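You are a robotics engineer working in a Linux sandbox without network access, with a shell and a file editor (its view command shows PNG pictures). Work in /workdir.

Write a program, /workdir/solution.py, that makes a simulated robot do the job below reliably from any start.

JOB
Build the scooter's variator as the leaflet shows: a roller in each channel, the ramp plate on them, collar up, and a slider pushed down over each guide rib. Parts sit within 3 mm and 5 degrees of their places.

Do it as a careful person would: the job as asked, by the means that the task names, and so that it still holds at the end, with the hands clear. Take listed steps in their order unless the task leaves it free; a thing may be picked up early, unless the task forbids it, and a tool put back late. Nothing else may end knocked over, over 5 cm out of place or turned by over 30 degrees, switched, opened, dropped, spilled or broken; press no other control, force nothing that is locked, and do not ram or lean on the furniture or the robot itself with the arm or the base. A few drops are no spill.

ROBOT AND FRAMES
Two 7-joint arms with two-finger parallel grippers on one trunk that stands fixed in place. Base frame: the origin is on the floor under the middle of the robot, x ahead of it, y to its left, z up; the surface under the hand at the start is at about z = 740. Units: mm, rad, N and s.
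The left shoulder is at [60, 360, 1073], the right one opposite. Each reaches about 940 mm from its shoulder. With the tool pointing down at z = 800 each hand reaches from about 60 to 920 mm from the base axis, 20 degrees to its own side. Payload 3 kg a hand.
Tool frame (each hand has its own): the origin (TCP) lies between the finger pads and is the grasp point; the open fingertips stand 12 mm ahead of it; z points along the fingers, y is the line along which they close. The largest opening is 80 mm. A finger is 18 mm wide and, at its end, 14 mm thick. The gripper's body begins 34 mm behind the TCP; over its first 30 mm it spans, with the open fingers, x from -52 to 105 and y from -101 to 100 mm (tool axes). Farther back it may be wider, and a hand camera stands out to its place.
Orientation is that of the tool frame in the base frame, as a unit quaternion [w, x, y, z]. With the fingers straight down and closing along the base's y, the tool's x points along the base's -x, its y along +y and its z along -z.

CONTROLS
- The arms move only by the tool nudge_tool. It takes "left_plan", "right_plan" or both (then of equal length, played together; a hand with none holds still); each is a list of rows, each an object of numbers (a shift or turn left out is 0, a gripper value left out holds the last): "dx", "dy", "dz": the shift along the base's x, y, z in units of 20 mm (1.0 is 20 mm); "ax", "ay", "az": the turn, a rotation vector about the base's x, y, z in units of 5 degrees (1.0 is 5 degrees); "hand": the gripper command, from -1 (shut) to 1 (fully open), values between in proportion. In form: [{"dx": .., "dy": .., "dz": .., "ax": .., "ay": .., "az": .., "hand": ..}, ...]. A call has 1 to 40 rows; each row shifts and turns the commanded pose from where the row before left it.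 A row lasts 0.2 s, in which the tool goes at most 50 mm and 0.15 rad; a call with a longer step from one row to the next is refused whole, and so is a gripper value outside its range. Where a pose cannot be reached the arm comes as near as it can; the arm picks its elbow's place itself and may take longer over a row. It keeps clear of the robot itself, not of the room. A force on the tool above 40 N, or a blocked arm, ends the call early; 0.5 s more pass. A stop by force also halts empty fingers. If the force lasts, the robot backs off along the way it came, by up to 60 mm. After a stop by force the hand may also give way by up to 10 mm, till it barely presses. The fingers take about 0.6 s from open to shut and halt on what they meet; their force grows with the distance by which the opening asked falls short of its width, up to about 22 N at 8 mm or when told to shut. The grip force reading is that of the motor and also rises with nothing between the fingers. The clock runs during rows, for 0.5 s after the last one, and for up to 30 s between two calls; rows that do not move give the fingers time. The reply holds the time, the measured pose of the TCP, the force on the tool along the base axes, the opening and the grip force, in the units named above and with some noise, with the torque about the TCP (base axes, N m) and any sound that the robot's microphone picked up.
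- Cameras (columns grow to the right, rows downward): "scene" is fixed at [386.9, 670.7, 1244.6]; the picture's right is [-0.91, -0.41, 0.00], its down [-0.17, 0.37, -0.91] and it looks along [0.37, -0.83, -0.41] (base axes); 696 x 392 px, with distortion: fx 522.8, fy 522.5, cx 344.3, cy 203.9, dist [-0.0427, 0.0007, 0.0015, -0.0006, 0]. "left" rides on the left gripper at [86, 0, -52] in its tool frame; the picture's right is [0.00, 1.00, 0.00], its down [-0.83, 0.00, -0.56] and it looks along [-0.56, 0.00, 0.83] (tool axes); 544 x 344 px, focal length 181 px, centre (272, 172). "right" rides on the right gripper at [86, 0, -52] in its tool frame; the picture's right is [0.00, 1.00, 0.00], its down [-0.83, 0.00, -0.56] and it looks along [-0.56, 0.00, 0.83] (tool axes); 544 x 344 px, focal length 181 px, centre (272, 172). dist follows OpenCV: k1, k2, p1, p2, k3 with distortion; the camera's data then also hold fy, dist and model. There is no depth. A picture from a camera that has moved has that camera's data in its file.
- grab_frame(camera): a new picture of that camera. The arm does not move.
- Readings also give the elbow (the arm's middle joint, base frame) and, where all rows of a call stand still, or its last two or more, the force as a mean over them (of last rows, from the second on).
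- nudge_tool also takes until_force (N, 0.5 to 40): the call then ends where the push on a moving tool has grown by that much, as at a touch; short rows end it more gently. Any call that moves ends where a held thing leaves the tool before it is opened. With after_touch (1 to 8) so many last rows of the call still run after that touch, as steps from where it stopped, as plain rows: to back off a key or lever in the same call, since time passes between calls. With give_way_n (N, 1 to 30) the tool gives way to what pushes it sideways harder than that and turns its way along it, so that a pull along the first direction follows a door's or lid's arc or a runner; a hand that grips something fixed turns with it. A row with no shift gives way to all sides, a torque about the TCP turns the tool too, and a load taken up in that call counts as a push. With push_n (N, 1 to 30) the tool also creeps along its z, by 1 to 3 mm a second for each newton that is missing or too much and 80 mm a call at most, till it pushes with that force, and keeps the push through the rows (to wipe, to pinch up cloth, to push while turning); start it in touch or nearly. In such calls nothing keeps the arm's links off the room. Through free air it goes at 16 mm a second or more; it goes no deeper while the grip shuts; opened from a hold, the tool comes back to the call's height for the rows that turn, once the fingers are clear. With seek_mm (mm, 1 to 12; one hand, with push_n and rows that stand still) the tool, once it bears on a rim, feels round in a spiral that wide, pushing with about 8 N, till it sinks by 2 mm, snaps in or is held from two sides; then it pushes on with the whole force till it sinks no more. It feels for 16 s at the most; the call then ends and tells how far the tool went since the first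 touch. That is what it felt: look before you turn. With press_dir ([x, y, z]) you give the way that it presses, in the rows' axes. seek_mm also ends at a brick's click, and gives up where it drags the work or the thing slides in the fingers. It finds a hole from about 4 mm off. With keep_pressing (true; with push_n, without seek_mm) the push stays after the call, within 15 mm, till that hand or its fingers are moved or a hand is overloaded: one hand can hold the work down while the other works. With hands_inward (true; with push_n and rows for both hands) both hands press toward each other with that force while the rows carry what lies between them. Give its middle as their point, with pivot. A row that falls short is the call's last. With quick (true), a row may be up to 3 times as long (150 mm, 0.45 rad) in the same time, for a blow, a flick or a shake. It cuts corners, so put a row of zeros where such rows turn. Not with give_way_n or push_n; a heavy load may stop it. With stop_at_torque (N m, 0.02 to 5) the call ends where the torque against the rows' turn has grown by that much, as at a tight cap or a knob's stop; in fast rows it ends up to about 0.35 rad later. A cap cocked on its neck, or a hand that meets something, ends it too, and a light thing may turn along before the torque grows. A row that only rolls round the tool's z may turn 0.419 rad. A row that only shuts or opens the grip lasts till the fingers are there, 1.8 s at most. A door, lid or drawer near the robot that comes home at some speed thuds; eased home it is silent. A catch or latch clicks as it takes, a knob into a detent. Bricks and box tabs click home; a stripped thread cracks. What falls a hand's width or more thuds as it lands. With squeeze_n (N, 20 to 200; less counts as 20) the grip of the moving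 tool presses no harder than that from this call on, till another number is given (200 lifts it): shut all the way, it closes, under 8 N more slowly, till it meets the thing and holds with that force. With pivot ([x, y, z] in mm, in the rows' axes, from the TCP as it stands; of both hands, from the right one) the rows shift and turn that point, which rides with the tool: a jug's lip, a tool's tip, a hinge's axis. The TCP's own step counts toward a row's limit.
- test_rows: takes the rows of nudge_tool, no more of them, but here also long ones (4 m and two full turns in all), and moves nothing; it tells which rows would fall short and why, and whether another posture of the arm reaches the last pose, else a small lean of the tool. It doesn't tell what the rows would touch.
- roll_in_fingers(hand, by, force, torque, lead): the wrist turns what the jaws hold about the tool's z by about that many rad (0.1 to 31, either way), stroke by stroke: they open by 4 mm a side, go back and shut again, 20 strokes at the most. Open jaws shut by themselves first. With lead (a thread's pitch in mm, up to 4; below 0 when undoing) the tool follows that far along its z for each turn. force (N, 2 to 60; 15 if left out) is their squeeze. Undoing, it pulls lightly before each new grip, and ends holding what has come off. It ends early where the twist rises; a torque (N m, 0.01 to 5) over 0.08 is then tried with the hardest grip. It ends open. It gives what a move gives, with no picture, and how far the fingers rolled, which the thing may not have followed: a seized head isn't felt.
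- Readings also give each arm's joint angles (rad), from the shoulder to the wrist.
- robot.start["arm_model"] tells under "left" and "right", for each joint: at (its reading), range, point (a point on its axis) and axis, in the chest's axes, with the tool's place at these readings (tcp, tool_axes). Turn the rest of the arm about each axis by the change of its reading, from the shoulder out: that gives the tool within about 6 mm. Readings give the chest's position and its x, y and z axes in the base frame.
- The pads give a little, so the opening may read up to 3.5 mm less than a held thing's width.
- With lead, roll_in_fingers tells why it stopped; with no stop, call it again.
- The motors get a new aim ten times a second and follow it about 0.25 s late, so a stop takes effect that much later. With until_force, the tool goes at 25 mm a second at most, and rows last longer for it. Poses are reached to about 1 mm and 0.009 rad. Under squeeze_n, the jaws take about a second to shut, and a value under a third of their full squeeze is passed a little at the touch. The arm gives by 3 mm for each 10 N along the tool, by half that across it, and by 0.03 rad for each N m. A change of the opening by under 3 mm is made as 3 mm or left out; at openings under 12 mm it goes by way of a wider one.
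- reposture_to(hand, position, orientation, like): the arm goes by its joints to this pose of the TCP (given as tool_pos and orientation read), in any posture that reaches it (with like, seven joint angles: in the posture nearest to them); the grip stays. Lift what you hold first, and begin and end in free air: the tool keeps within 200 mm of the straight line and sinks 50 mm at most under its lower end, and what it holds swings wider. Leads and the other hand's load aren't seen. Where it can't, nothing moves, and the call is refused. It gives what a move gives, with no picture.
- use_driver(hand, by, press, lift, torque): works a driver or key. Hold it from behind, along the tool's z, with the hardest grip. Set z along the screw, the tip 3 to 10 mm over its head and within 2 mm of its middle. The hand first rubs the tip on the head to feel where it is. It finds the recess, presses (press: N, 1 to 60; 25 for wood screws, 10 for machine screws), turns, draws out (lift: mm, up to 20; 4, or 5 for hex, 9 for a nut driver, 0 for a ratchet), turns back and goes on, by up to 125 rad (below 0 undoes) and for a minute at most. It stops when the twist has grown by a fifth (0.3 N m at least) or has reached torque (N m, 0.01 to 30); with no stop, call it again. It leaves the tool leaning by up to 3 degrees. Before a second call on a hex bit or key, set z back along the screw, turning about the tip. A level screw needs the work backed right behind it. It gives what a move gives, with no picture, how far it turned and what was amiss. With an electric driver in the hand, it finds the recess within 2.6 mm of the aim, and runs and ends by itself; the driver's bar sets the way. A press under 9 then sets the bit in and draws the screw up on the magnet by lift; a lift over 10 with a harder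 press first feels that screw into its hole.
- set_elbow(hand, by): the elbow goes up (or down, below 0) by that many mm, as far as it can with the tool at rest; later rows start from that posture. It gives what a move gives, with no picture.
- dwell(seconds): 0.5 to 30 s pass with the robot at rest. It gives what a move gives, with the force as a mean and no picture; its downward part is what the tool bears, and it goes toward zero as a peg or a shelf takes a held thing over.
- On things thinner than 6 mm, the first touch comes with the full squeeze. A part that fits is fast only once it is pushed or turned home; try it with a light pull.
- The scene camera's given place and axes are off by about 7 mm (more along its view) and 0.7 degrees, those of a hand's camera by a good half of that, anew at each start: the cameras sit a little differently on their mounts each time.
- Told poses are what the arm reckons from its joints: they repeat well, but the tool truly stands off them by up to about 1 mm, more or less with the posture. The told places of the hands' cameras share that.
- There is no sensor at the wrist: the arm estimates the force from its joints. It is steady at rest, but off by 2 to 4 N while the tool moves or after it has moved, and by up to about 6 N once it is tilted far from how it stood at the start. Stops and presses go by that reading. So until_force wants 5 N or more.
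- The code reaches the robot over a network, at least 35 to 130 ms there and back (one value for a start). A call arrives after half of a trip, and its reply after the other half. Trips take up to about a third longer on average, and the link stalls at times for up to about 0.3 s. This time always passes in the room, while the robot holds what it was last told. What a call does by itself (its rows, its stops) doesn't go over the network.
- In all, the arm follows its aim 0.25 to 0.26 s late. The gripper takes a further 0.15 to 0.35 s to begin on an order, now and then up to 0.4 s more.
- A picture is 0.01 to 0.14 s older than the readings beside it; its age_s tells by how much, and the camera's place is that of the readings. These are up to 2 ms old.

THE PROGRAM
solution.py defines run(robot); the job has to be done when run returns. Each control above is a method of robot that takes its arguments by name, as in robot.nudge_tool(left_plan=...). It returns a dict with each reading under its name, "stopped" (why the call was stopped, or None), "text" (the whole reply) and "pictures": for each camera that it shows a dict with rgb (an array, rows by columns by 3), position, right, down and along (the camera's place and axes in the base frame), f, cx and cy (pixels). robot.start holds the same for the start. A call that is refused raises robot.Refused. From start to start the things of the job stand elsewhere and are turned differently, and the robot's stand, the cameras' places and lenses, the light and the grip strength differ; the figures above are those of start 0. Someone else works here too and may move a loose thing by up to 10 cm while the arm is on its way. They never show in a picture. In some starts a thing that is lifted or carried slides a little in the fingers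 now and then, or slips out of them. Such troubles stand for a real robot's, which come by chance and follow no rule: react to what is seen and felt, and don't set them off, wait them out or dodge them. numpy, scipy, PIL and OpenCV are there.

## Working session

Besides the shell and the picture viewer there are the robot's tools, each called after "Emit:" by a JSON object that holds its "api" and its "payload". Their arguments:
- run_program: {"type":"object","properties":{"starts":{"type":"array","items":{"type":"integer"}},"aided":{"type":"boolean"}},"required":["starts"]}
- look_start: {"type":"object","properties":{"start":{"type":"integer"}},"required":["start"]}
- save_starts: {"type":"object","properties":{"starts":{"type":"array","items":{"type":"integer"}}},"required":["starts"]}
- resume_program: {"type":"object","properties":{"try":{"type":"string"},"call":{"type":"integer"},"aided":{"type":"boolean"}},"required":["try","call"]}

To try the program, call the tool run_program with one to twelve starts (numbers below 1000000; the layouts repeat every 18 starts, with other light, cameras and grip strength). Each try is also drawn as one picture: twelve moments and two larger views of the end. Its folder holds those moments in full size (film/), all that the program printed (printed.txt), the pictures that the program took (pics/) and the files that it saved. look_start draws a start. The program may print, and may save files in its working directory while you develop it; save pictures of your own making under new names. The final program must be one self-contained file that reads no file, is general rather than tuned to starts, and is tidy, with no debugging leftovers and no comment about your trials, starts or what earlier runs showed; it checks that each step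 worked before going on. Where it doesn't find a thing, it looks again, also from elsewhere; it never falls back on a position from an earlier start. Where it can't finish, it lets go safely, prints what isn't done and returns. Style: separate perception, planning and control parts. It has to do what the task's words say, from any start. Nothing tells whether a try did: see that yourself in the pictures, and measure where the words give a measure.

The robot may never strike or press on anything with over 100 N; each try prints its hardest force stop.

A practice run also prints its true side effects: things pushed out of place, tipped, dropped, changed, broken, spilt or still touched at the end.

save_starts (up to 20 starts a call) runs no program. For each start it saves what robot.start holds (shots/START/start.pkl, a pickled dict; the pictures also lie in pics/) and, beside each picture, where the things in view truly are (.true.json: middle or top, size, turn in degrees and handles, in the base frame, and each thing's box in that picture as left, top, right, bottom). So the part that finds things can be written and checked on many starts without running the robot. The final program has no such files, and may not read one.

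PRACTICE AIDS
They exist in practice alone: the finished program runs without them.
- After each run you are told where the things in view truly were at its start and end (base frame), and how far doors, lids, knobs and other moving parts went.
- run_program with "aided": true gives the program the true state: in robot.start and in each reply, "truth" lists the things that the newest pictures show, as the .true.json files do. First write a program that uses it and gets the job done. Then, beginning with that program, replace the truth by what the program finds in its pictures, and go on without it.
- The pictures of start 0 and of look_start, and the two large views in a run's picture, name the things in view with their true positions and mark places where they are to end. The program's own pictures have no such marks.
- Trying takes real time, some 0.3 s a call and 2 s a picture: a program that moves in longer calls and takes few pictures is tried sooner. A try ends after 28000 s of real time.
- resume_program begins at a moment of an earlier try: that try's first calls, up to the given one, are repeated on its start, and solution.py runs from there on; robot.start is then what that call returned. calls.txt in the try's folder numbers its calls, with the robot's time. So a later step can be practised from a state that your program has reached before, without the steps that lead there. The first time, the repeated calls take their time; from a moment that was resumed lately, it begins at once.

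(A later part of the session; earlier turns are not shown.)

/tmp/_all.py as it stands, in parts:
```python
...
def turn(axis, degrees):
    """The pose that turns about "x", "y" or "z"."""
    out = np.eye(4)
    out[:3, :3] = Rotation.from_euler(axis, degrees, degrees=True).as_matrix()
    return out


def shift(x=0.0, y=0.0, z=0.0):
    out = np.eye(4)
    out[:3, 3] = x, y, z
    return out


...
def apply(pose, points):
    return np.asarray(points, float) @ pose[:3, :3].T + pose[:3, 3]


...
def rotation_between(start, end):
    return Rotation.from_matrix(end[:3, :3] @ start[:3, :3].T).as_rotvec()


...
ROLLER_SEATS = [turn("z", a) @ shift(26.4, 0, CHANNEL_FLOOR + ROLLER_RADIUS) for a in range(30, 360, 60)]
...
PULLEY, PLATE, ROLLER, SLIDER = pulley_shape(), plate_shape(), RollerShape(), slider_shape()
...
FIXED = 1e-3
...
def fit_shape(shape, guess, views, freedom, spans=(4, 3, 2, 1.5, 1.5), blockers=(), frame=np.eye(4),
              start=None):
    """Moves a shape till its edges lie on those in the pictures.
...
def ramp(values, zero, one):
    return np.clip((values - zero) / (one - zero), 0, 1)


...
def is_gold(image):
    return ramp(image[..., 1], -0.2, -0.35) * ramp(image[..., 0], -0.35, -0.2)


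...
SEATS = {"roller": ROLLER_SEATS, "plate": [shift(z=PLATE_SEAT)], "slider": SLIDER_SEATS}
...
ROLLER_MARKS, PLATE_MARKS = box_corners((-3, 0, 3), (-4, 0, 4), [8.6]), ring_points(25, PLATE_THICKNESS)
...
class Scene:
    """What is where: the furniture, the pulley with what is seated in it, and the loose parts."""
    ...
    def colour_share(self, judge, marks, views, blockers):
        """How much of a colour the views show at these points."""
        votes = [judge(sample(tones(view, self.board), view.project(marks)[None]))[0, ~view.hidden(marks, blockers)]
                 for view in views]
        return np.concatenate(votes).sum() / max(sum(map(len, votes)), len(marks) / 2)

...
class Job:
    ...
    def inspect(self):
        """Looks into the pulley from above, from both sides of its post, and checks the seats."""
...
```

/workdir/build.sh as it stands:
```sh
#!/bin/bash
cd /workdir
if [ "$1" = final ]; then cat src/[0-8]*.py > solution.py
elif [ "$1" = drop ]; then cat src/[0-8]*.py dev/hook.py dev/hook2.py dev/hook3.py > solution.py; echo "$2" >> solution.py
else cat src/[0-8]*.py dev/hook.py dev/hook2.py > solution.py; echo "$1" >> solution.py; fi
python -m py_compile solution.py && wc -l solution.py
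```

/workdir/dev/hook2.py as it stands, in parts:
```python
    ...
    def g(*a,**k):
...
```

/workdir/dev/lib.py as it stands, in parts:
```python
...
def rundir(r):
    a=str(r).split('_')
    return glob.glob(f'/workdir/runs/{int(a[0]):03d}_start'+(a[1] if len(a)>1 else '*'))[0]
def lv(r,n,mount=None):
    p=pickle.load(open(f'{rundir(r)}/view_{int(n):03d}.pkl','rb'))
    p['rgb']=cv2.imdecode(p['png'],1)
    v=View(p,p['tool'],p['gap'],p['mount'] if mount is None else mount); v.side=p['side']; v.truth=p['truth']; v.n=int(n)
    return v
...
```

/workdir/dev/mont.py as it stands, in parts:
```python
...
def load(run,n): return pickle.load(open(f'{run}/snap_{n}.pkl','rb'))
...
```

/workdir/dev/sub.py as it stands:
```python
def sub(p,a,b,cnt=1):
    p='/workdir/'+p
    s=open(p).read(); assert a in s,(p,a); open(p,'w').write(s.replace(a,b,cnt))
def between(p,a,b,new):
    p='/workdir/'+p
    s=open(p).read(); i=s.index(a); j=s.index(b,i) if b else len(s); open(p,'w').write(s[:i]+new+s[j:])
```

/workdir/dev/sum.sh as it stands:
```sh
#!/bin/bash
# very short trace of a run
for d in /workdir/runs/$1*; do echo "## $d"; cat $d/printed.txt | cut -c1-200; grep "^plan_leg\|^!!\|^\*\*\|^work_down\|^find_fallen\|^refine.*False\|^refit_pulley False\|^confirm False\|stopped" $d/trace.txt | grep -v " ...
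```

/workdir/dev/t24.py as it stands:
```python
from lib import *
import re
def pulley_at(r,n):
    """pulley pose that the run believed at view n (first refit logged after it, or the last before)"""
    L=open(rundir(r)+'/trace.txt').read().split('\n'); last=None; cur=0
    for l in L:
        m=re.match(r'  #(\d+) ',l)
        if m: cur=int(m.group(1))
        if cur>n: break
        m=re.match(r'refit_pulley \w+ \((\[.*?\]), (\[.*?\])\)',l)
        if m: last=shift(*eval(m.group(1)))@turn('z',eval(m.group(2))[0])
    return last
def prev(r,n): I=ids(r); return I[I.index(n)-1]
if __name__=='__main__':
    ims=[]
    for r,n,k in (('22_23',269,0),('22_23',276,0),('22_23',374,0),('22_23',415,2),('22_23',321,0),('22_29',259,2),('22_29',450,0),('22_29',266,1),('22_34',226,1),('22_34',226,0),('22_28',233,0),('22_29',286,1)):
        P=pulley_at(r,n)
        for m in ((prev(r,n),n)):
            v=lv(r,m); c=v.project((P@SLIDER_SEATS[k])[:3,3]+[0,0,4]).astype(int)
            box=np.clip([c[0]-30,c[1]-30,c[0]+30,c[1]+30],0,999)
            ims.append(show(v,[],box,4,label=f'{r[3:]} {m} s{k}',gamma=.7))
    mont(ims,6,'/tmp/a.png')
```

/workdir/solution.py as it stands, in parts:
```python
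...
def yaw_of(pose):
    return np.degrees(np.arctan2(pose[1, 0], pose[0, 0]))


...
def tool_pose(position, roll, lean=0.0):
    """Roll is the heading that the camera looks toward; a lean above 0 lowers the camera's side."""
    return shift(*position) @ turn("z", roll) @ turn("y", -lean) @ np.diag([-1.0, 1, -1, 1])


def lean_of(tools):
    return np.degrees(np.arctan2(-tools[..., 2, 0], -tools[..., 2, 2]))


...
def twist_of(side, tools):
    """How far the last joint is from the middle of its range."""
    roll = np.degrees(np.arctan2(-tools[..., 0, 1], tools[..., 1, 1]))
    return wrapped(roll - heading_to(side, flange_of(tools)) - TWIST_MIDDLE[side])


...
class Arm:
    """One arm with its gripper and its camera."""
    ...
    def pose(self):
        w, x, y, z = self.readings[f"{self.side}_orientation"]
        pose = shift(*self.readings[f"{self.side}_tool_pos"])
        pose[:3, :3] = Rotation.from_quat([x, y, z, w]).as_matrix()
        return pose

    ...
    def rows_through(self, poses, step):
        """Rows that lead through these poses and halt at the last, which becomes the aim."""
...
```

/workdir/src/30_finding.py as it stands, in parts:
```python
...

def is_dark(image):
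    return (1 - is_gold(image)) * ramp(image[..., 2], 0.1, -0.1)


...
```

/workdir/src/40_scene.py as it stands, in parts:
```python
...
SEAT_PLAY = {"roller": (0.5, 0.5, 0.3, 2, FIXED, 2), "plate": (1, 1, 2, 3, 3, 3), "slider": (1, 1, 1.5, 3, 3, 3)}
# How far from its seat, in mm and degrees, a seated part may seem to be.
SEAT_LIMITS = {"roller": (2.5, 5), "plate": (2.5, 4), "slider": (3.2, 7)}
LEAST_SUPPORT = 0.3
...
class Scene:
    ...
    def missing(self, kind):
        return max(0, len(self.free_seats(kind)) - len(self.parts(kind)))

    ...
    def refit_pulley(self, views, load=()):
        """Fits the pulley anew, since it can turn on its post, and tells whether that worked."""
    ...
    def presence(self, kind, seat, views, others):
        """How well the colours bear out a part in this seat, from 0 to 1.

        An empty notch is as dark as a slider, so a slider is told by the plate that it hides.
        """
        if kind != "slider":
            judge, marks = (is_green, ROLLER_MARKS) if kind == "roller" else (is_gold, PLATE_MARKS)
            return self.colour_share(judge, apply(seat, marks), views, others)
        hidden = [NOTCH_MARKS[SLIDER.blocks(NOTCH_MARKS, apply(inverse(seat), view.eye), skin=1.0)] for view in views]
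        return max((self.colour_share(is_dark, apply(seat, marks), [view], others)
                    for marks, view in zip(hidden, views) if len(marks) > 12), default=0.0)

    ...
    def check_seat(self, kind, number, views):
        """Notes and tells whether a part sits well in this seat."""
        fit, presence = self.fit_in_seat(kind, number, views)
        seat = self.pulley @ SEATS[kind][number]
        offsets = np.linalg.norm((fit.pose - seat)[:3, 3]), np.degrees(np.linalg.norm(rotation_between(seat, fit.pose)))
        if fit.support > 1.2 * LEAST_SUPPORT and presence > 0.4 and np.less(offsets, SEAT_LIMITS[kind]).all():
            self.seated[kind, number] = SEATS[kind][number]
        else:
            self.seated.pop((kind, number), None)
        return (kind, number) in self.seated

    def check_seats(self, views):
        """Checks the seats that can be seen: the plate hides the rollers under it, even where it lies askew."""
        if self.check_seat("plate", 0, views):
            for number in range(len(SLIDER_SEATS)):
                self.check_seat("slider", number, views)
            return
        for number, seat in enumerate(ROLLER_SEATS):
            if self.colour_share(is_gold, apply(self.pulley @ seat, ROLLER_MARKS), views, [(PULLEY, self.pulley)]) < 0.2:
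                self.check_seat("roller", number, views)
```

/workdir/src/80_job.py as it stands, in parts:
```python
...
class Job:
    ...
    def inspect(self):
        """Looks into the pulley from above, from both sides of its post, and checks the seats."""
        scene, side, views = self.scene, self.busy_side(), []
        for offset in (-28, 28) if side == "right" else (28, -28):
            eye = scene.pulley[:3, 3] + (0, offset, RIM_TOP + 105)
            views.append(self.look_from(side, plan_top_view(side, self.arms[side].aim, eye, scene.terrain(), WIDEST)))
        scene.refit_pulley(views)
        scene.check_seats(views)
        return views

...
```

View /tmp/a.png

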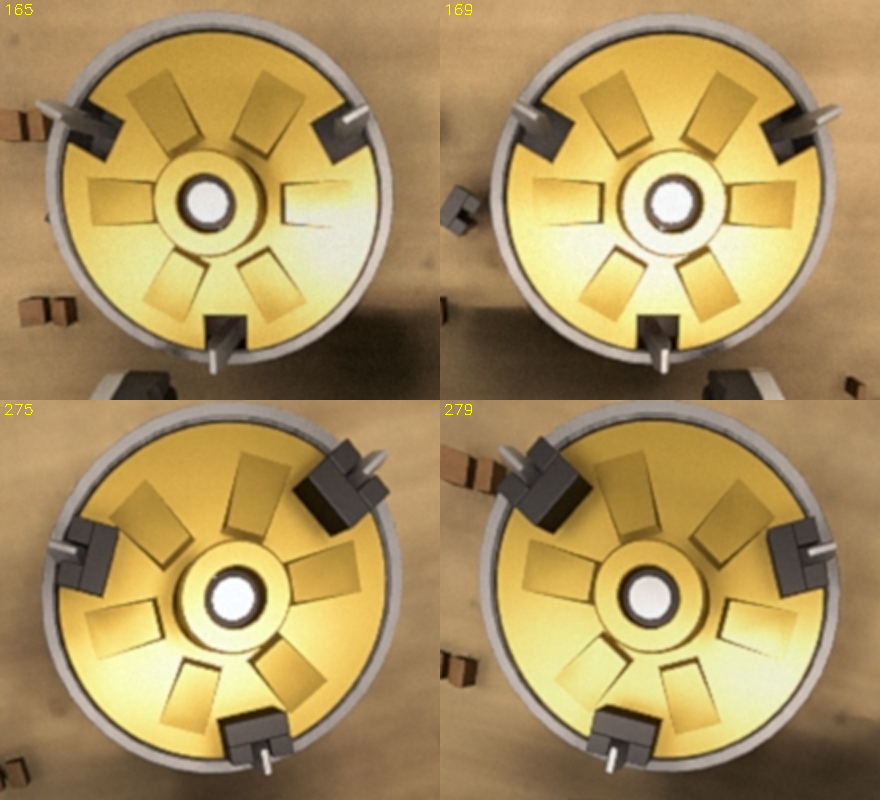

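```bash
cd /workdir/dev && cat > t30.py <<'E'
from t24 import *
def is_brass(im): return np.maximum(is_gold(im),ramp(im[...,2],0.15,0.3))
for r in ('21_3','22_23','22_28','22_29','22_34','24_28','16_0'):
    st=pickle.load(open(sorted(glob.glob(rundir(r)+'/state_*'))[0],'rb')) if glob.glob(rundir(r)+'/state_*') else None
    if st is None: continue
    sc=Scene.__new__(Scene); sc.board=st['board']
    L=open(rundir(r)+'/trace.txt').read().split('\n'); looks=[]; insp=False
    for l in L:
        m=re.match(r'  #(\d+) look',l)
        if m: looks.append(int(m.group(1))); insp=False
        if l.startswith('refit_pulley'): insp=True
        m=re.match(r'fit_in_seat plate.* sup (\S+) len (\d+) col (\S+)',l)
        if m:
            ns=looks[-2:] if insp else looks[-1:]; V=[lv(r,n) for n in ns]; P=pulley_at(r,ns[-1])
            if P is None: continue
            print(r,ns,m.group(1),m.group(3),'%.2f'%sc.colour_share(is_brass,apply(P@SEATS['plate'][0],PLATE_MARKS),V,[(PULLEY,P)]),
              [round(float(sc.colour_share(is_brass,apply(P@s,ROLLER_MARKS),V,[(PULLEY,P)])),2) for s in ROLLER_SEATS])
E
timeout 500 python t30.py
```

```text
21_3 [90, 93] 0.30 0.04 0.05 [0.5, 0.0, 0.0, 0.0, 0.0, 0.0]
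21_3 [302, 305] 0.35 0.00 0.00 [0.0, 0.0, 0.0, 0.0, 0.0, 0.0]
21_3 [325] 0.83 1.00 1.00 [1.0, 1.0, 1.0, 1.0, 1.0, 1.0]
21_3 [328, 331] 0.72 0.87 1.00 [1.0, 1.0, 1.0, 1.0, 1.0, 1.0]
21_3 [358, 361] 0.68 0.76 0.99 [1.0, 1.0, 1.0, 1.0, 1.0, 1.0]
21_3 [406, 409] 0.77 0.87 1.00 [1.0, 1.0, 1.0, 1.0, 1.0, 1.0]
22_23 [198, 201] 0.44 0.00 0.00 [0.0, 0.0, 0.0, 0.0, 0.0, 0.0]
22_23 [222] 0.82 1.00 1.00 [1.0, 1.0, 1.0, 1.0, 1.0, 0.9]
22_23 [225, 228] 0.78 0.67 0.99 [1.0, 1.0, 0.99, 1.0, 1.0, 1.0]
22_23 [273, 276] 0.73 0.60 0.95 [0.94, 0.9, 1.0, 1.0, 1.0, 0.99]
22_23 [280, 283] 0.72 0.58 0.95 [0.94, 0.91, 0.99, 1.0, 1.0, 1.0]
22_23 [318, 321] 0.82 0.61 0.90 [0.94, 0.88, 0.99, 1.0, 1.0, 1.0]
22_23 [371, 374] 0.78 0.62 0.94 [0.98, 0.92, 1.0, 1.0, 1.0, 1.0]
22_23 [378, 381] 0.74 0.60 0.95 [0.96, 0.9, 1.0, 1.0, 1.0, 1.0]
22_23 [412, 415] 0.78 0.64 0.93 [0.97, 0.94, 0.99, 1.0, 1.0, 1.0]
22_23 [500, 503] 0.76 0.68 0.93 [0.97, 0.97, 0.99, 1.0, 0.98, 1.0]
22_28 [203, 206] 0.37 0.00 0.00 [0.0, 0.0, 0.0, 0.0, 0.0, 0.0]
22_28 [227] 0.77 1.00 1.00 [1.0, 1.0, 1.0, 1.0, 1.0, 1.0]
22_28 [230, 233] 0.78 0.63 0.98 [0.98, 1.0, 0.95, 0.94, 1.0, 1.0]
22_28 [324, 327] 0.73 0.54 0.91 [0.97, 0.99, 0.85, 0.92, 1.0, 1.0]
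22_29 [109, 112] 0.31 0.00 0.00 [0.0, 0.0, 0.0, 0.0, 0.02, 0.0]
22_29 [210, 213] 0.35 0.00 0.00 [0.0, 0.0, 0.0, 0.0, 0.0, 0.0]
22_29 [233] 0.73 1.00 1.00 [1.0, 1.0, 1.0, 1.0, 1.0, 1.0]
22_29 [236, 239] 0.74 0.78 1.00 [1.0, 1.0, 1.0, 1.0, 1.0, 1.0]
22_29 [263, 266] 0.72 0.79 1.00 [1.0, 1.0, 1.0, 1.0, 1.0, 1.0]
22_29 [290, 293] 0.64 0.77 1.00 [1.0, 1.0, 1.0, 1.0, 1.0, 1.0]
22_29 [307, 310] 0.72 0.72 0.99 [1.0, 1.0, 0.99, 1.0, 1.0, 1.0]
22_29 [351, 354] 0.69 0.73 0.98 [1.0, 1.0, 0.99, 1.0, 1.0, 1.0]
22_29 [447, 450] 0.72 0.76 1.00 [1.0, 1.0, 1.0, 1.0, 1.0, 1.0]
22_29 [454, 457] 0.63 0.83 0.99 [1.0, 1.0, 1.0, 1.0, 1.0, 1.0]
22_29 [489, 492] 0.69 0.69 1.00 [1.0, 1.0, 1.0, 1.0, 1.0, 1.0]
22_29 [561, 564] 0.72 0.78 1.00 [1.0, 1.0, 1.0, 1.0, 1.0, 1.0]
22_34 [197, 200] 0.38 0.00 0.00 [0.0, 0.0, 0.0, 0.0, 0.0, 0.0]
22_34 [220] 0.80 1.00 1.00 [1.0, 1.0, 1.0, 1.0, 1.0, 0.75]
22_34 [223, 226] 0.78 0.80 1.00 [1.0, 1.0, 1.0, 1.0, 1.0, 1.0]
22_34 [350, 353] 0.80 0.64 0.98 [0.98, 1.0, 0.99, 0.97, 1.0, 1.0]
24_28 [62, 65] 0.36 0.00 0.00 [0.0, 0.0, 0.0, 0.0, 0.0, 0.0]
24_28 [78, 82] 0.37 0.00 0.00 [0.0, 0.0, 0.0, 0.0, 0.0, 0.0]
24_28 [122, 126] 0.36 0.00 0.00 [0.0, 0.0, 0.0, 0.0, 0.0, 0.0]
24_28 [165, 169] 0.76 0.41 0.92 [0.98, 0.94, 0.91, 0.94, 1.0, 1.0]
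24_28 [275, 279] 0.71 0.57 0.97 [1.0, 0.98, 0.99, 0.99, 1.0, 1.0]
```

```bash
cd /workdir/dev && cat > e.py <<'E'
from sub import *
sub('src/30_finding.py','''def is_dark(image):''','''def is_brass(image):
    """From close by, the plate's highlights are white."""
    return np.maximum(is_gold(image), ramp(image[..., 2], 0.15, 0.3))


def is_dark(image):''')
sub('src/40_scene.py','''# How far from its seat, in mm and degrees, a seated part may seem to be.
SEAT_LIMITS = {"roller": (2.5, 5), "plate": (2.5, 4), "slider": (3.2, 7)}''','''# How far from its seat, in mm and degrees, a seated part may seem to be, and what share of its edges may be missing.
SEAT_LIMITS = {"roller": (2.5, 5, 0.64), "plate": (2.5, 4, 0.48), "slider": (3.2, 7, 0.64)}''')
sub('src/40_scene.py','(is_gold, PLATE_MARKS)','(is_brass, PLATE_MARKS)')
sub('src/40_scene.py','''        offsets = np.linalg.norm((fit.pose - seat)[:3, 3]), np.degrees(np.linalg.norm(rotation_between(seat, fit.pose)))
        if fit.support > 1.2 * LEAST_SUPPORT and presence > 0.4 and np.less(offsets, SEAT_LIMITS[kind]).all():''','''        flaws = (np.linalg.norm((fit.pose - seat)[:3, 3]), np.degrees(np.linalg.norm(rotation_between(seat, fit.pose))),
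                 1 - fit.support)
        if presence > 0.4 and np.less(flaws, SEAT_LIMITS[kind]).all():''')
sub('src/40_scene.py','''        if self.check_seat("plate", 0, views):''','''        lid = self.pulley @ SEATS["plate"][0]
        self.refit_pulley(views, [(PLATE, lid)] if self.presence("plate", lid, views, [(PULLEY, self.pulley)]) > 0.4 else [])
        if self.check_seat("plate", 0, views):''')
sub('src/40_scene.py','self.colour_share(is_gold, apply(self.pulley @ seat, ROLLER_MARKS)','self.colour_share(is_brass, apply(self.pulley @ seat, ROLLER_MARKS)')
sub('src/80_job.py','''        scene.refit_pulley(views)
''','')
E
python e.py && cd .. && ./build.sh drop "MOST_IN_A_ROW=12; DROPS=dict(slider=[0,15,35,60,0,None,0,25])"
```

```text
2053 solution.py
```

Emit:
{"api": "resume_program", "payload": {"try": "022_start28", "call": 233, "aided": true}}

```text
start 28: the program ran to its end; ended at 1212 s after 384 calls; force stops 0; side effects: none; picture: runs/025_start28/film.png
truly, at the start (base frame, mm): roller weight middle [799.0, 205.0, 768.0], turned -90.0 degrees; roller weight middle [799.0, 150.0, 768.0], turned -90.0 degrees; roller weight middle [799.0, 95.0, 768.0], turned -90.0 degrees; roller weight middle [719.0, 205.0, 768.0], turned -90.0 degrees; roller weight middle [719.0, 150.0, 768.0], turned -90.0 degrees; roller weight middle [719.0, 95.0, 768.0], turned -90.0 degrees; ramp plate middle [804.0, -165.0, 771.0], turned -50.0 degrees; guide slider middle [765.0, 72.0, 762.0], turned -124.0 degrees; guide slider middle [667.0, -119.0, 762.0], turned -172.0 degrees; guide slider middle [887.0, -46.0, 762.0], turned -33.0 degrees; variator pulley middle [769.0, 0.0, 799.0], turned -90.0 degrees; variator board middle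 [744.0, 0.0, 780.0], turned -90.0 degrees
truly, at the end (base frame, mm): ramp plate middle [769.0, 0.0, 814.0], turned 30.0 degrees; guide slider middle [765.0, 72.0, 762.0], turned -124.0 degrees; guide slider middle [667.0, -119.0, 762.0], turned -172.0 degrees; guide slider middle [887.0, -46.0, 762.0], turned -33.0 degrees
Setback: the pulley is not in sight.
Setback: the pulley is not in sight.
Setback: the pulley is not in sight.
Setback: the pulley is not in sight.
Setback: the pulley is not in sight.
Setback: the pulley is not in sight.
Setback: the pulley is not in sight.
Setback: the pulley is not in sight.
Setback: the pulley is not in sight.
Setback: the pulley is not in sight.
Setback: the pulley is not in sight.
Setback: the pulley is not in sight.
Not done; these are not in their places: 6 of 6 roller(s), 1 of 1 plate(s), 3 of 3 slider(s).
calls 384 real 438 cpu 40
```

```bash
cd /workdir && cat >> dev/hook3.py <<'E'
_fp=find_pulley
def find_pulley(overview,board):
    try: return _fp(overview,board)
    except Setback:
        place=apply(board,(0,25,0))
        guesses=[shift(*place)@turn('z',yaw) for yaw in range(0,120,8)]
        fits=[fit_shape(PULLEY,g,overview.views,(3,3,2,FIXED,FIXED,5),(5,4,3,2,1.5),[(PLATE,g@SEATS['plate'][0])]) for g in guesses]
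        return max(fits,key=lambda f:f.support).pose
_explore=Job.explore
def _dexplore(s):
    v=_explore(s); s.inspect()
    if ('plate',0) in s.scene.seated:
        for n in range(6): s.scene.seated['roller',n]=ROLLER_SEATS[n]
    return v
Job.explore=_dexplore
E
./build.sh drop "MOST_IN_A_ROW=12; DROPS=dict(slider=[0,15,35,60,0,None,0,25])"
```

```text
2068 solution.py
```

Emit:
{"api": "resume_program", "payload": {"try": "022_start28", "call": 233, "aided": true}}

```text
start 28: the program ran to its end; ended at 2580 s after 858 calls; force stops 0; side effects: none; picture: runs/026_start28/film.png
truly, at the start (base frame, mm): roller weight middle [799.0, 205.0, 768.0], turned -90.0 degrees; roller weight middle [799.0, 150.0, 768.0], turned -90.0 degrees; roller weight middle [799.0, 95.0, 768.0], turned -90.0 degrees; roller weight middle [719.0, 205.0, 768.0], turned -90.0 degrees; roller weight middle [719.0, 150.0, 768.0], turned -90.0 degrees; roller weight middle [719.0, 95.0, 768.0], turned -90.0 degrees; ramp plate middle [804.0, -165.0, 771.0], turned -50.0 degrees; guide slider middle [765.0, 72.0, 762.0], turned -124.0 degrees; guide slider middle [667.0, -119.0, 762.0], turned -172.0 degrees; guide slider middle [887.0, -46.0, 762.0], turned -33.0 degrees; variator pulley middle [769.0, 0.0, 799.0], turned -90.0 degrees; variator board middle [744.0, 0.0, 780.0], turned -90.0 degrees
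truly, at the end (base frame, mm): ramp plate middle [769.0, 0.0, 814.0], turned 30.0 degrees; guide slider middle [732.0, 0.0, 810.0], turned -180.0 degrees; guide slider middle [754.0, -20.0, 816.0], turned 175.0 degrees; guide slider middle [887.0, -46.0, 762.0], turned -33.0 degrees
Setback: dropped on purpose.
Setback: the slider is no longer where it was.
Setback: the slider is no longer where it was.
Setback: the slider is no longer where it was.
Setback: the slider is no longer where it was.
Setback: the slider is no longer where it was.
Setback: the slider is no longer where it was.
Setback: dropped on purpose.
Setback: dropped on purpose.
Setback: dropped on purpose.
Setback: dropped on purpose.
Setback: the right arm did not get there (out of reach).
Setback: the right arm did not get there (out of reach).
Setback: the right arm did not get there (out of reach).
Setback: the right arm did not get there (out of reach).
Setback: the right arm did not get there (out of reach).
Setback: the right arm did not get there (out of reach).
Setback: the right arm did not get there (out of reach).
Setback: the right arm did not get there (out of reach).
Setback: the right arm did not get there (out of reach).
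Setback: the right arm did not get there (out of reach).
Setback: the right arm did not get there (out of reach).
Setback: the right arm did not get there (out of reach).
Not done; these are not in their places: 2 of 3 slider(s).
calls 858 real 1704 cpu 452
```

```bash
cd /workdir && dev/sum.sh 026 230; grep "^take_stock" runs/026*/trace.txt | cut -c1-330
```

```text
## /workdir/runs/026_start28
Setback: dropped on purpose.
Setback: the slider is no longer where it was.
Setback: the slider is no longer where it was.
Setback: the slider is no longer where it was.
Setback: the slider is no longer where it was.
Setback: the slider is no longer where it was.
Setback: the slider is no longer where it was.
Setback: dropped on purpose.
Setback: dropped on purpose.
Setback: dropped on purpose.
Setback: dropped on purpose.
Setback: the right arm did not get there (out of reach).
Setback: the right arm did not get there (out of reach).
Setback: the right arm did not get there (out of reach).
Setback: the right arm did not get there (out of reach).
Setback: the right arm did not get there (out of reach).
Setback: the right arm did not get there (out of reach).
Setback: the right arm did not get there (out of reach).
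Setback: the right arm did not get there (out of reach).
Setback: the right arm did not get there (out of reach).
Setback: the right arm did not get there (out of reach).
Setback: the right arm did not get there (out of reach).
Setback: the right arm did not get there (out of reach).
Not done; these are not in their places: 2 of 3 slider(s).
calls 858 real 1704 cpu 452
slider left w17 from ([764.6, 72.7, 762.9], [-123.9, 0, 0]) seat 2 cost 10.1 lean 15->15 target [788. -34. 810.]  
** dropped slider about [784. -27. 860.]
!! aim_at_seat dropped on purpose
find_fallen slider [] (4.3s)
find_fallen slider [] (4.1s)
find_fallen slider [] (4.2s)
slider right w17 from ([666.8, -118.9, 762.6], [-172.1, 0, 0]) seat 1 cost 5.0 lean 0->-0 target [731.   0. 810.]  
confirm False ([667.1, -119.0, 762.8], [-171.8, 0, 0]) sup 0.25 
find_fallen slider [([789.2, -33.4, 818.6], [-64.1, -13.6, 0.6])] (8.6s)
slider right w17 aside 1 from ([789.2, -33.4, 818.6], [-64.1, -13.6, 0.6]) seat None cost 3.6 lean -0->-0 target [668.  40. 763.]  (38.5s)
  #201 t912.5 r n10 d[0.0, 0, -8.0]  {'until_force': 6} -> [668.7, 38.8, 775.8] F[-1.2, -2.3, 1.2] gap 16.7 21.7 stopped in row 10 (right hand):  
refine slider False ([668.3, 39.9, 762.7], [-64.1, -13.6, 0.6]) 
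slider right w17 from ([667.1, -118.9, 763.2], [-171.6, 0, 0]) seat 1 cost 5.0 lean -0->-0 target [731.   0. 811.]  
confirm False ([666.6, -118.9, 763.3], [-172.0, 0, 0]) sup 0.19 
slider right w17 from ([666.9, -118.9, 763.0], [-171.9, 0, 0]) seat 1 cost 5.0 lean 0->-0 target [731.   0. 811.]  
confirm False ([666.8, -118.9, 763.1], [-171.9, 0, 0]) sup 0.21 
slider right w17 from ([667.2, -118.9, 762.9], [-172.2, 0, 0]) seat 1 cost 5.0 lean 0->-0 target [731.   0. 811.]  
confirm False ([667.2, -119.0, 763.0], [-171.9, 0, 0]) sup 0.26 
slider right w17 from ([667.0, -119.0, 763.2], [-171.9, 0, 0]) seat 1 cost 5.0 lean 0->-0 target [731.   0. 811.]  
confirm False ([666.5, -119.0, 763.3], [-172.0, 0, 0]) sup 0.30 
slider right w17 from ([667.0, -119.1, 762.8], [-172.0, 0, 0]) seat 1 cost 5.0 lean 0->-0 target [731.   0. 811.]  
confirm False ([667.2, -119.0, 762.9], [-171.9, 0, 0]) sup 0.29 
slider right w17 from ([666.9, -119.0, 763.2], [-171.9, 0, 0]) seat 1 cost 5.0 lean 0->-0 target [731.   0. 811.]  
** dropped slider about [726. -10. 855.]
!! aim_at_seat dropped on purpose
find_fallen slider [] (9.2s)
find_fallen slider [] (9.2s)
find_fallen slider [] (13.7s)
slider right w17 from ([660.4, 55.0, 760.8], [-61.8, -90.0, 0]) seat None cost 20.1 lean -37->53 target [615.  -0. 762.]  (8.8s)
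slider left w17 from ([616.6, -0.1, 763.3], [179.8, 0, 0]) seat 1 cost 5.0 lean 0->0 target [731.   0. 811.]  
** dropped slider about [697.   0. 845.]
!! aim_at_seat dropped on purpose
find_fallen slider [] (8.7s)
find_fallen slider [] (14.0s)
find_fallen slider [] (9.2s)
slider left w17 from ([697.9, -0.3, 763.4], [179.1, 0, 0]) seat 1 cost 5.9 lean -8->-7 target [731.   1. 811.]  
** dropped slider about [707.   0. 852.]
!! aim_at_seat dropped on purpose
find_fallen slider [] (8.8s)
find_fallen slider [] (13.6s)
find_fallen slider [] (8.4s)
slider left w13 aside 3 from ([648.1, 28.8, 763.3], [-28.4, 0, 180.0]) seat None cost 4.5 lean -38->-38 target [668. -40. 762.]  (45.9s)
slider left w12 from ([667.6, -38.6, 763.4], [-20.7, 0, 180.0]) seat None cost 34.5 lean -37->53 target [615.  80. 762.]  (14.7s)
slider left w12 from ([615.9, 79.5, 762.8], [91.0, 0, 90.0]) seat None cost 19.2 lean -37->53 target [615.  40. 762.]  (16.7s)
slider left w17 from ([615.2, 39.0, 763.2], [89.6, 0, 0]) seat 1 cost 5.0 lean 0->-0 target [731.   1. 811.]  
** dropped slider about [731.   1. 859.]
!! aim_at_seat dropped on purpose
find_fallen slider [] (9.1s)
!! inspect the right arm did not get there (out of reach)
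!! take_stock the right arm did not get there (out of reach)
!! take_stock the right arm did not get there (out of reach)
!! inspect the right arm did not get there (out of reach)
!! take_stock the right arm did not get there (out of reach)
!! take_stock the right arm did not get there (out of reach)
!! inspect the right arm did not get there (out of reach)
!! take_stock the right arm did not get there (out of reach)
!! take_stock the right arm did not get there (out of reach)
!! inspect the right arm did not get there (out of reach)
!! take_stock the right arm did not get there (out of reach)
!! take_stock the right arm did not get there (out of reach)
!! inspect the right arm did not get there (out of reach)
!! take_stock the right arm did not get there (out of reach)
!! take_stock the right arm did not get there (out of reach)
!! inspect the right arm did not get there (out of reach)
!! take_stock the right arm did not get there (out of reach)
!! take_stock the right arm did not get there (out of reach)
!! inspect the right arm did not get there (out of reach)
!! take_stock the right arm did not get there (out of reach)
!! take_stock the right arm did not get there (out of reach)
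!! inspect the right arm did not get there (out of reach)
!! take_stock the right arm did not get there (out of reach)
!! take_stock the right arm did not get there (out of reach)
!! inspect the right arm did not get there (out of reach)
!! take_stock the right arm did not get there (out of reach)
!! take_stock the right arm did not get there (out of reach)
!! inspect the right arm did not get there (out of reach)
!! take_stock the right arm did not get there (out of reach)
!! take_stock the right arm did not get there (out of reach)
!! inspect the right arm did not get there (out of reach)
!! take_stock the right arm did not get there (out of reach)
!! take_stock the right arm did not get there (out of reach)
!! inspect the right arm did not get there (out of reach)
!! take_stock the right arm did not get there (out of reach)
!! take_stock the right arm did not get there (out of reach)
take_stock done (22.0s)
take_stock truth [('p', [769, 0, 814]), ('s', [765, 72, 762]), ('s', [667, -119, 762]), ('s', [887, -46, 762])] loose [('s', [667, -119, 763]), ('s', [887, -46, 763]), ('s', [765, 73, 763])] seated 7 (22.0s)
take_stock done (36.9s)
take_stock truth [('p', [769, 0, 814]), ('s', [788, -33, 817]), ('s', [667, -119, 762]), ('s', [887, -46, 762])] loose [('s', [667, -119, 763]), ('s', [887, -46, 763])] seated 7 (36.9s)
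take_stock done (19.4s)
take_stock truth [('p', [769, 0, 814]), ('s', [788, -33, 817]), ('s', [667, -119, 762]), ('s', [887, -46, 762])] loose [('s', [667, -119, 763]), ('s', [887, -46, 763]), ('s', [789, -33, 819])] seated 7 (19.4s)
take_stock done (11.8s)
take_stock truth [('p', [769, 0, 814]), ('s', [660, 55, 760]), ('s', [667, -119, 762]), ('s', [887, -46, 762])] loose [('s', [660, 55, 761]), ('s', [667, -119, 763]), ('s', [887, -46, 763])] seated 7 (11.8s)
take_stock done (10.3s)
take_stock truth [('p', [769, 0, 814]), ('s', [660, 55, 760]), ('s', [667, -119, 762]), ('s', [887, -46, 762])] loose [('s', [660, 55, 761]), ('s', [667, -119, 763]), ('s', [887, -46, 763])] seated 7 (10.3s)
take_stock done (10.0s)
take_stock truth [('p', [769, 0, 814]), ('s', [660, 55, 760]), ('s', [667, -119, 762]), ('s', [887, -46, 762])] loose [('s', [660, 55, 761]), ('s', [667, -119, 763]), ('s', [887, -46, 763])] seated 7 (10.0s)
take_stock done (7.9s)
take_stock truth [('p', [769, 0, 814]), ('s', [660, 55, 760]), ('s', [667, -119, 762]), ('s', [887, -46, 762])] loose [('s', [660, 55, 761]), ('s', [667, -119, 763]), ('s', [887, -46, 763])] seated 7 (7.9s)
take_stock done (8.6s)
take_stock truth [('p', [769, 0, 814]), ('s', [660, 55, 760]), ('s', [667, -119, 762]), ('s', [887, -46, 762])] loose [('s', [660, 55, 761]), ('s', [667, -119, 763]), ('s', [887, -46, 763])] seated 7 (8.6s)
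take_stock done (54.8s)
take_stock truth [('p', [769, 0, 814]), ('s', [660, 55, 760]), ('s', [753, -20, 816]), ('s', [887, -46, 762])] loose [('s', [660, 55, 761]), ('s', [887, -46, 763])] seated 7 (54.8s)
take_stock done (54.1s)
take_stock truth [('p', [769, 0, 814]), ('s', [698, 0, 762]), ('s', [753, -20, 816]), ('s', [887, -46, 762])] loose [('s', [698, 0, 763]), ('s', [887, -46, 763])] seated 7 (54.1s)
take_stock done (53.4s)
take_stock truth [('p', [769, 0, 814]), ('s', [648, 29, 762]), ('s', [753, -20, 816]), ('s', [887, -46, 762])] loose [('s', [648, 29, 763]), ('s', [887, -46, 763])] seated 7 (53.4s)
```

```bash
cd /workdir && n=$(grep -n "did not get there" runs/026*/trace.txt | head -1 | cut -d: -f1); sed -n "$((n-32)),$((n+22))p" runs/026*/trace.txt | cut -c1-330; grep -n "" runs/026*/calls.txt | sed -n '1040,1050p' | cut -c1-300
```

```text
!! aim_at_seat dropped on purpose
!! assemble dropped on purpose
  #783 t2424.7 l n23 d[49.4, 66.8, -14.1] [80.0]  -> [780.6, 67.2, 844.6] F[-0.1, 1.7, -1.3] gap 80.1 0.0  
  #784 t2426.4 l n5 d[-0.8, 0.1, -22.6]  {'until_force': 10} -> [779.4, 66.9, 822.7] F[-0.2, 1.0, -1.2] gap 80.1 0.1  
  #786 look left [779.4  67.1 822.8] roll 75 lean -35 gap 80.1
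  #787 t2435.2 l n33 d[-58.8, -123.2, 7.7]   -> [720.4, -55.8, 830.2] F[-0.2, 1.4, 1.5] gap 80.1 0.1  
  #789 look left [720.4 -55.7 830.3] roll -150 lean -25 gap 80.1
refit_pulley True ([769.5, 0.0, 754.6], [59.9, 0.0, 0.0]) sup 0.63 
fit_in_seat plate 0 ([0.1, 0.2, -0.4], [0.2, -0.2, 0.2]) sup 0.70 len 1267 col 0.72 
fit_in_seat slider 0 ([-0.3, -1.0, -1.3], [-0.6, 7.6, -0.4]) sup 0.29 len 103 col 0.00 
fit_in_seat slider 1 ([-0.1, 0.1, -0.3], [0.2, 0.3, 0.4]) sup 0.72 len 261 col 1.00 
fit_in_seat slider 2 ([-0.7, -0.9, 2.1], [0.9, 0.1, -8.2]) sup 0.28 len 141 col 0.00 
inspect done 
  #790 t2442.3 l n23 d[-48.9, 125.5, 40.7]   -> [671.5, 69.7, 869.9] F[-0.7, 1.9, 0.7] gap 80.1 0.1  
  #792 look left [671.5  69.6 870.2] roll -0 lean -20 gap 80.1
  #793 t2446.5 l n10 d[0.0, 190.2, 0.8]   -> [671.3, 260.2, 871.4] F[0.7, 2.4, -1.5] gap 80.1 0.0  
  #795 look left [671.3 260.  871.1] roll -0 lean -20 gap 80.1
  #796 t2454.5 l n29 d[76.8, -0.2, -5.3]   -> [748.7, 259.9, 866.6] F[0.3, 1.2, -0.9] gap 80.1 0.1  
  #798 look left [748.6 259.8 866.4] roll -180 lean -25 gap 80.1
  #799 t2458.8 l n10 d[-0.5, -190.0, -0.6]   -> [747.9, 69.5, 866.0] F[0.0, 1.1, -0.4] gap 80.1 0.1  
  #801 look left [747.9  69.7 866.1] roll -180 lean -25 gap 80.1
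  #802 t2466.5 l n28 d[-307.9, 230.3, 193.9]   -> [439.8, 299.9, 1060.3] F[0.1, 1.7, -1.7] gap 80.1 0.2  
  #803 t2470.7 r n17 d[231.1, 180.2, -189.8]   -> [670.5, -119.7, 869.5] F[0.3, -3.5, 0.0] gap 80.1 0.0  
  #805 look right [ 670.6 -119.8  869.7] roll -0 lean -20 gap 80.1
  #806 t2478.5 r n29 d[77.5, -0.4, -3.9]   -> [749.3, -121.0, 867.8] F[-0.7, -0.8, -1.2] gap 80.1 0.1  
  #807 t2479.6 r n2 d[-1.2, 0.8, -2.0]  {'until_force': 10} -> [747.7, -120.0, 865.1] F[-0.1, -0.9, 0.3] gap 80.1 0.0  
  #809 look right [ 747.8 -120.   865.2] roll -180 lean -25 gap 80.1
find_loose [('s', [887, -46, 763], 1)] (4.5s)
find_fallen slider [] (9.1s)
  #810 t2496.6 r n7 d[-26.9, 63.9, -34.6]   -> [724.6, -60.8, 834.5] F[0.2, -0.5, -3.2] gap 80.1 0.0  
  #811 t2497.7 r n3 d[-3.7, 4.7, -3.9]  {'until_force': 10} -> [722.9, -56.7, 833.7] F[0.8, -0.6, -1.8] gap 80.1 0.2  
  #812 t2498.6 r n2 d[-2.0, 0.6, -3.1]  {'until_force': 10} -> [722.6, -55.9, 833.7] F[1.0, -2.0, -2.0] gap 80.1 0.1  
!! inspect the right arm did not get there (out of reach)
!! take_stock the right arm did not get there (out of reach)
!! take_stock the right arm did not get there (out of reach)
!! assemble the right arm did not get there (out of reach)
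  #813 t2501.2 r n10 d[0.0, 0.0, 25.0]   -> [722.5, -55.3, 858.9] F[1.1, -1.4, -0.8] gap 80.1 0.2  
  #814 t2502.9 r n5 d[-1.6, -0.8, -28.3]   -> [721.5, -54.0, 845.3] F[0.3, -1.2, -1.1] gap 80.1 0.1  
  #815 t2504.0 r n4 d[-0.6, -2.1, -14.7]  {'until_force': 10} -> [721.8, -53.7, 841.1] F[1.2, -1.4, -0.6] gap 80.1 0.0  
  #816 t2505.1 r n3 d[-0.9, -2.4, -10.5]  {'until_force': 10} -> [721.8, -53.7, 836.8] F[-0.3, 0.1, 0.3] gap 80.1 0.2  
!! inspect the right arm did not get there (out of reach)
!! take_stock the right arm did not get there (out of reach)
!! take_stock the right arm did not get there (out of reach)
!! assemble the right arm did not get there (out of reach)
  #817 t2507.7 r n10 d[0.0, 0.0, 25.0]   -> [721.7, -53.2, 862.4] F[0.3, 0.5, -2.5] gap 80.1 0.0  
  #818 t2509.4 r n5 d[-0.8, -2.9, -31.8]   -> [720.8, -51.7, 846.5] F[1.5, -0.9, 0.8] gap 80.1 0.0  
  #819 t2510.5 r n4 d[0.1, -4.4, -15.9]  {'until_force': 10} -> [720.7, -52.3, 842.3] F[1.1, -0.7, -0.5] gap 80.1 0.1  
  #820 t2511.8 r n4 d[0.2, -3.8, -11.7]  {'until_force': 10} -> [721.4, -53.2, 835.6] F[-0.7, -1.1, -1.2] gap 80.1 0.0  
!! inspect the right arm did not get there (out of reach)
!! take_stock the right arm did not get there (out of reach)
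!! take_stock the right arm did not get there (out of reach)
!! assemble the right arm did not get there (out of reach)
  #821 t2514.5 r n10 d[0.0, 0.0, 25.0]   -> [721.5, -52.9, 861.0] F[0.3, -0.1, -2.2] gap 80.1 0.0  
  #822 t2516.2 r n5 d[-0.6, -3.2, -30.4]   -> [720.3, -50.7, 846.4] F[1.1, -1.6, -0.7] gap 80.1 0.1  
  #823 t2517.3 r n4 d[0.6, -5.4, -15.8]  {'until_force': 10} -> [720.6, -51.5, 841.9] F[-0.2, -1.0, 0.0] gap 80.1 0.0  
1040:1040 2479.6 s nudge_tool
1041:1041 2480.8 s dwell
1042:1042 2480.9 s grab_frame
1043:1043 2496.6 s nudge_tool
1044:1044 2497.7 s nudge_tool
1045:1045 2498.6 s nudge_tool
1046:1046 2501.2 s nudge_tool
1047:1047 2502.9 s nudge_tool
1048:1048 2504.0 s nudge_tool
1049:1049 2505.1 s nudge_tool
1050:1050 2507.7 s nudge_tool
```

```bash
cd /workdir && cat src/[0-8]*.py > solution.py && cat >> solution.py <<'E'
def run(robot):
    r=robot.start
    print({k:v for k,v in r.items() if 'right' in k and 'pic' not in k})
    r=robot.dwell(seconds=0.5); print(r['text'])
    if 'arm_model' in robot.start: print(robot.start['arm_model']['right'])
    a=Arm(robot,'right')
    goal=tool_pose((720.9,-56.1,830.5),150,-25)
    print(yaw_of(a.pose@turn('y',180)),lean_of(a.pose),np.degrees(rotation_between(a.pose,goal)), twist_of('right',goal))
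    rows=a.rows_through([goal],6)
    print(robot.test_rows(right_plan=rows)['text'])
    r=robot.nudge_tool(right_plan=rows); print(r['text'])
    for by in (40,40,-120,-40):
        r=robot.set_elbow(hand='right',by=by); print(by,r['text'])
        a.readings=r; a.aim=a.pose
        r=robot.nudge_tool(right_plan=a.rows_through([goal],6)); print(r['right_tool_pos'],r['right_joint angles'],r['right_elbow'])
E
python - <<'E'
import pickle
s=pickle.load(open('/workdir/shots/0/start.pkl','rb'))
for j in s['arm_model']['right']['joints'] if 'joints' in s['arm_model']['right'] else [s['arm_model']['right']]: print(j)
E
```

```text
{'at': [0.09687, -0.01623, 0.04747, 2.08096, 0.00087, 1.07722, 0.14347], 'range': [[-2.86234, 2.86234], [-1.72788, 1.72788], [-2.86234, 2.86234], [0.10472, 3.03687], [-2.86234, 2.86234], [-0.57596, 3.12414], [-3.64774, 2.07694]], 'point': [[60.0, -360.0, 0.0], [60.0, -360.0, 0.0], [54.9, -360.5, 316.0], [136.5, -348.6, 317.3], [509.8, -294.5, 207.9], [509.8, -294.5, 207.9], [596.9, -281.9, 100.8]], 'axis': [[0.0, 0.0, 1.0], [-0.0967, 0.9953, 0.0], [-0.0161, -0.0016, 0.9999], [-0.1437, 0.9896, -0.0008], [0.8714, 0.1262, -0.4741], [-0.1434, 0.9897, -0.0001], [-0.0004, -0.0001, -1.0]], 'slides': [False, False, False, False, False, False, False], 'tcp': [596.9, -281.9, 0.8], 'tool_axes': [[-1.0, -0.0003, 0.0004], [-0.0003, 1.0, -0.0001], [-0.0004, -0.0001, -1.0]]}
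```

Emit:
{"api": "resume_program", "payload": {"try": "026_start28", "call": 1045, "aided": true}}

```text
start 28: the program ran to its end; ended at 2514 s after 11 calls; force stops 0; side effects: none; picture: runs/027_start28/film.png
truly, at the start (base frame, mm): roller weight middle [799.0, 205.0, 768.0], turned -90.0 degrees; roller weight middle [799.0, 150.0, 768.0], turned -90.0 degrees; roller weight middle [799.0, 95.0, 768.0], turned -90.0 degrees; roller weight middle [719.0, 205.0, 768.0], turned -90.0 degrees; roller weight middle [719.0, 150.0, 768.0], turned -90.0 degrees; roller weight middle [719.0, 95.0, 768.0], turned -90.0 degrees; ramp plate middle [804.0, -165.0, 771.0], turned -50.0 degrees; guide slider middle [765.0, 72.0, 762.0], turned -124.0 degrees; guide slider middle [667.0, -119.0, 762.0], turned -172.0 degrees; guide slider middle [887.0, -46.0, 762.0], turned -33.0 degrees; variator pulley middle [769.0, 0.0, 799.0], turned -90.0 degrees; variator board middle [744.0, 0.0, 780.0], turned -90.0 degrees
truly, at the end (base frame, mm): ramp plate middle [769.0, 0.0, 814.0], turned 25.0 degrees; guide slider middle [705.0, 0.0, 762.0], turned 180.0 degrees; guide slider middle [716.0, -32.0, 762.0], turned -66.0 degrees; guide slider middle [887.0, -46.0, 762.0], turned -33.0 degrees; variator pulley middle [769.0, 0.0, 799.0], turned -90.0 degrees; variator board middle [744.0, 0.0, 780.0], turned -90.0 degrees; variator leaflet middle [1035.0, -17.0, 873.0], turned -94.0 degrees
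 [0.0, 0.003, 1.0, 0.002]
left_ft_force: [2.0, 2.1, -1.1]
left_wrist_torque: [-0.12, 0.14, -0.08]
left_finger_gap: 79.7
left_finger_force: 0.1
left_joint angles: [-1.04, -1.009, 1.011, 2.527, 0.813, 1.391, -0.525]
left_elbow: [-3.0, 114.0, 1279.0]
right_tool_pos: [720.2, -56.1, 830.2]
right_orientation: [0.056, 0.942, -0.255, 0.21]
right_ft_force: [-0.6, 0.0, -0.3]
right_wrist_torque: [0.07, -0.14, 0.08]
right_finger_gap: 79.7
right_finger_force: 0.0
right_joint angles: [-2.278, -0.838, 2.69, 1.648, -0.122, 0.508, -1.929]
right_elbow: [272.0, -167.1, 1229.0]
right hand out of reach, approached as far as the arm can: row 1
chest position: [0.1, -0.2, 1072.9]
chest axes: [[1.0, 0.0, 0.0], [0.0, 1.0, 0.0001], [0.0, -0.0001, 1.0]]
[721.0, -55.6, 831.2] [-2.279, -0.838, 2.691, 1.644, -0.12, 0.511, -1.93] [272.0, -167.1, 1229.0]
-120 time: 2511.1
left_tool_pos: [439.5, 299.8, 1059.6]
left_orientation: [0.0, 0.003, 1.0, 0.002]
left_ft_force: [2.1, 2.1, -0.8]
left_wrist_torque: [-0.02, 0.17, 0.02]
left_finger_gap: 79.7
left_finger_force: 0.0
left_joint angles: [-1.04, -1.009, 1.011, 2.527, 0.812, 1.391, -0.525]
left_elbow: [-3.0, 114.0, 1279.0]
right_tool_pos: [720.5, -55.6, 831.0]
right_orientation: [0.054, 0.944, -0.252, 0.209]
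right_ft_force: [-1.7, -1.1, -1.0]
right_wrist_torque: [0.21, -0.5, 0.1]
right_finger_gap: 79.7
right_finger_force: 0.1
right_joint angles: [-1.749, -1.37, 1.941, 1.569, 1.122, 0.82, -2.594]
right_elbow: [191.1, -63.0, 1107.0]
chest position: [0.1, 0.0, 1072.9]
chest axes: [[1.0, 0.0001, 0.0], [-0.0001, 1.0, 0.0], [0.0, 0.0, 1.0]]
[721.3, -56.7, 829.9] [-1.751, -1.37, 1.944, 1.569, 1.121, 0.817, -2.594] [192.2, -63.1, 1105.8]
-40 time: 2513.3
left_tool_pos: [439.6, 299.7, 1059.6]
left_orientation: [0.0, 0.003, 1.0, 0.002]
left_ft_force: [2.3, 2.2, -0.8]
left_wrist_torque: [-0.03, 0.18, 0.01]
left_finger_gap: 79.7
left_finger_force: 0.2
left_joint angles: [-1.04, -1.009, 1.011, 2.527, 0.813, 1.391, -0.525]
left_elbow: [-3.0, 114.0, 1279.0]
right_tool_pos: [721.3, -56.4, 829.9]
right_orientation: [0.054, 0.944, -0.252, 0.209]
right_ft_force: [-0.8, -0.8, -0.6]
right_wrist_torque: [0.26, -0.09, 0.09]
right_finger_gap: 79.7
right_finger_force: 0.0
right_joint angles: [-1.7, -1.55, 1.78, 1.553, 1.34, 0.967, -2.646]
right_elbow: [181.1, -57.3, 1063.0]
chest position: [0.1, -0.1, 1072.9]
chest axes: [[1.0, 0.0, 0.0], [0.0, 1.0, 0.0], [0.0, 0.0, 1.0]]
[721.3, -55.9, 831.0] [-1.707, -1.532, 1.792, 1.546, 1.3, 0.962, -2.623] [182.7, -56.9, 1067.0]
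```

```bash
cd /workdir && grep -B1 "^confirm" runs/026*/trace.txt | cut -c1-120; grep -B12 "^find_fallen" runs/026*/trace.txt | grep "find_fallen" | wc -l;  grep -B1 "^refit_pulley" runs/026*/trace.txt | grep look | awk '{print $1}' | tr '\n' ' '
```

```text
  #64 look left [768.4  78.4 802.6] roll -124 lean 15 gap 22.4
confirm True ([764.8, 73.3, 763.0], [-123.9, -0.0, 0.0]) sup 0.73 
--
  #152 look right [ 667.6 -119.   800.6] roll 8 lean -0 gap 23.1
confirm False ([667.1, -119.0, 762.8], [-171.8, 0.0, -0.0]) sup 0.25 
--
  #190 look right [789.6 -35.5 852.6] roll 117 lean -0 gap 25.5
confirm True ([788.7, -32.6, 818.7], [-66.4, -13.6, 0.6]) sup 0.43 
--
  #219 look right [ 667.  -118.   800.9] roll 8 lean -0 gap 22.4
confirm False ([666.6, -118.9, 763.3], [-172.0, -0.0, 0.0]) sup 0.19 
--
  #262 look right [ 667.6 -119.4  800.3] roll 8 lean -0 gap 22.8
confirm False ([666.8, -118.9, 763.1], [-171.9, 0.0, -0.0]) sup 0.21 
--
  #301 look right [ 668.1 -119.7  800.4] roll 8 lean -0 gap 23.0
confirm False ([667.2, -119.0, 763.0], [-171.9, 0.0, 0.0]) sup 0.26 
--
  #340 look right [ 666.5 -118.8  801.3] roll 8 lean -0 gap 23.5
confirm False ([666.5, -119.0, 763.3], [-172.0, 0.0, 0.0]) sup 0.30 
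--
  #378 look right [ 666.  -118.9  800.6] roll 8 lean -0 gap 23.1
confirm False ([667.2, -119.0, 762.9], [-171.9, 0.0, 0.0]) sup 0.29 
--
  #416 look right [ 666.3 -118.6  800.3] roll 8 lean -0 gap 22.8
confirm True ([666.6, -119.0, 763.3], [-172.2, 0.0, 0.0]) sup 0.32 
--
  #505 look right [655.5  63.5 794.5] roll 118 lean -37 gap 23.5
confirm True ([660.0, 55.4, 760.9], [-59.8, -90.0, 0.0]) sup 0.62 
--
  #524 look left [615.9   1.2 801.7] roll 180 lean 0 gap 23.0
confirm True ([617.2, -0.1, 763.5], [179.3, -0.0, -0.0]) sup 0.72 
--
  #622 look left [6.971e+02 1.000e-01 8.025e+02] roll 179 lean -8 gap 23.1
confirm True ([697.9, -0.3, 763.4], [179.1, 0.0, 0.0]) sup 0.27 
--
  #719 look left [648.3  23.3 795.9] roll -114 lean -37 gap 24.5
confirm True ([647.9, 28.8, 763.3], [-28.0, 0.0, 180.0]) sup 0.72 
--
  #737 look left [665.7 -45.  795.1] roll -111 lean -37 gap 18.4
confirm True ([667.2, -38.9, 763.5], [-21.3, 0.0, 180.0]) sup 0.66 
--
  #755 look left [625.6  79.7 794.8] roll 1 lean -38 gap 17.9
confirm True ([615.3, 79.7, 762.9], [92.1, 0.0, 90.0]) sup 0.60 
--
  #775 look left [614.5  39.7 800.8] roll -91 lean -0 gap 22.6
confirm True ([615.1, 39.6, 763.2], [90.1, 0.0, 0.0]) sup 0.74 
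14
#41 #76 #103 #130 #160 #197 #216 #227 #270 #309 #348 #386 #428 #455 #482 #537 #570 #598 #635 #667 #695 #789 
```

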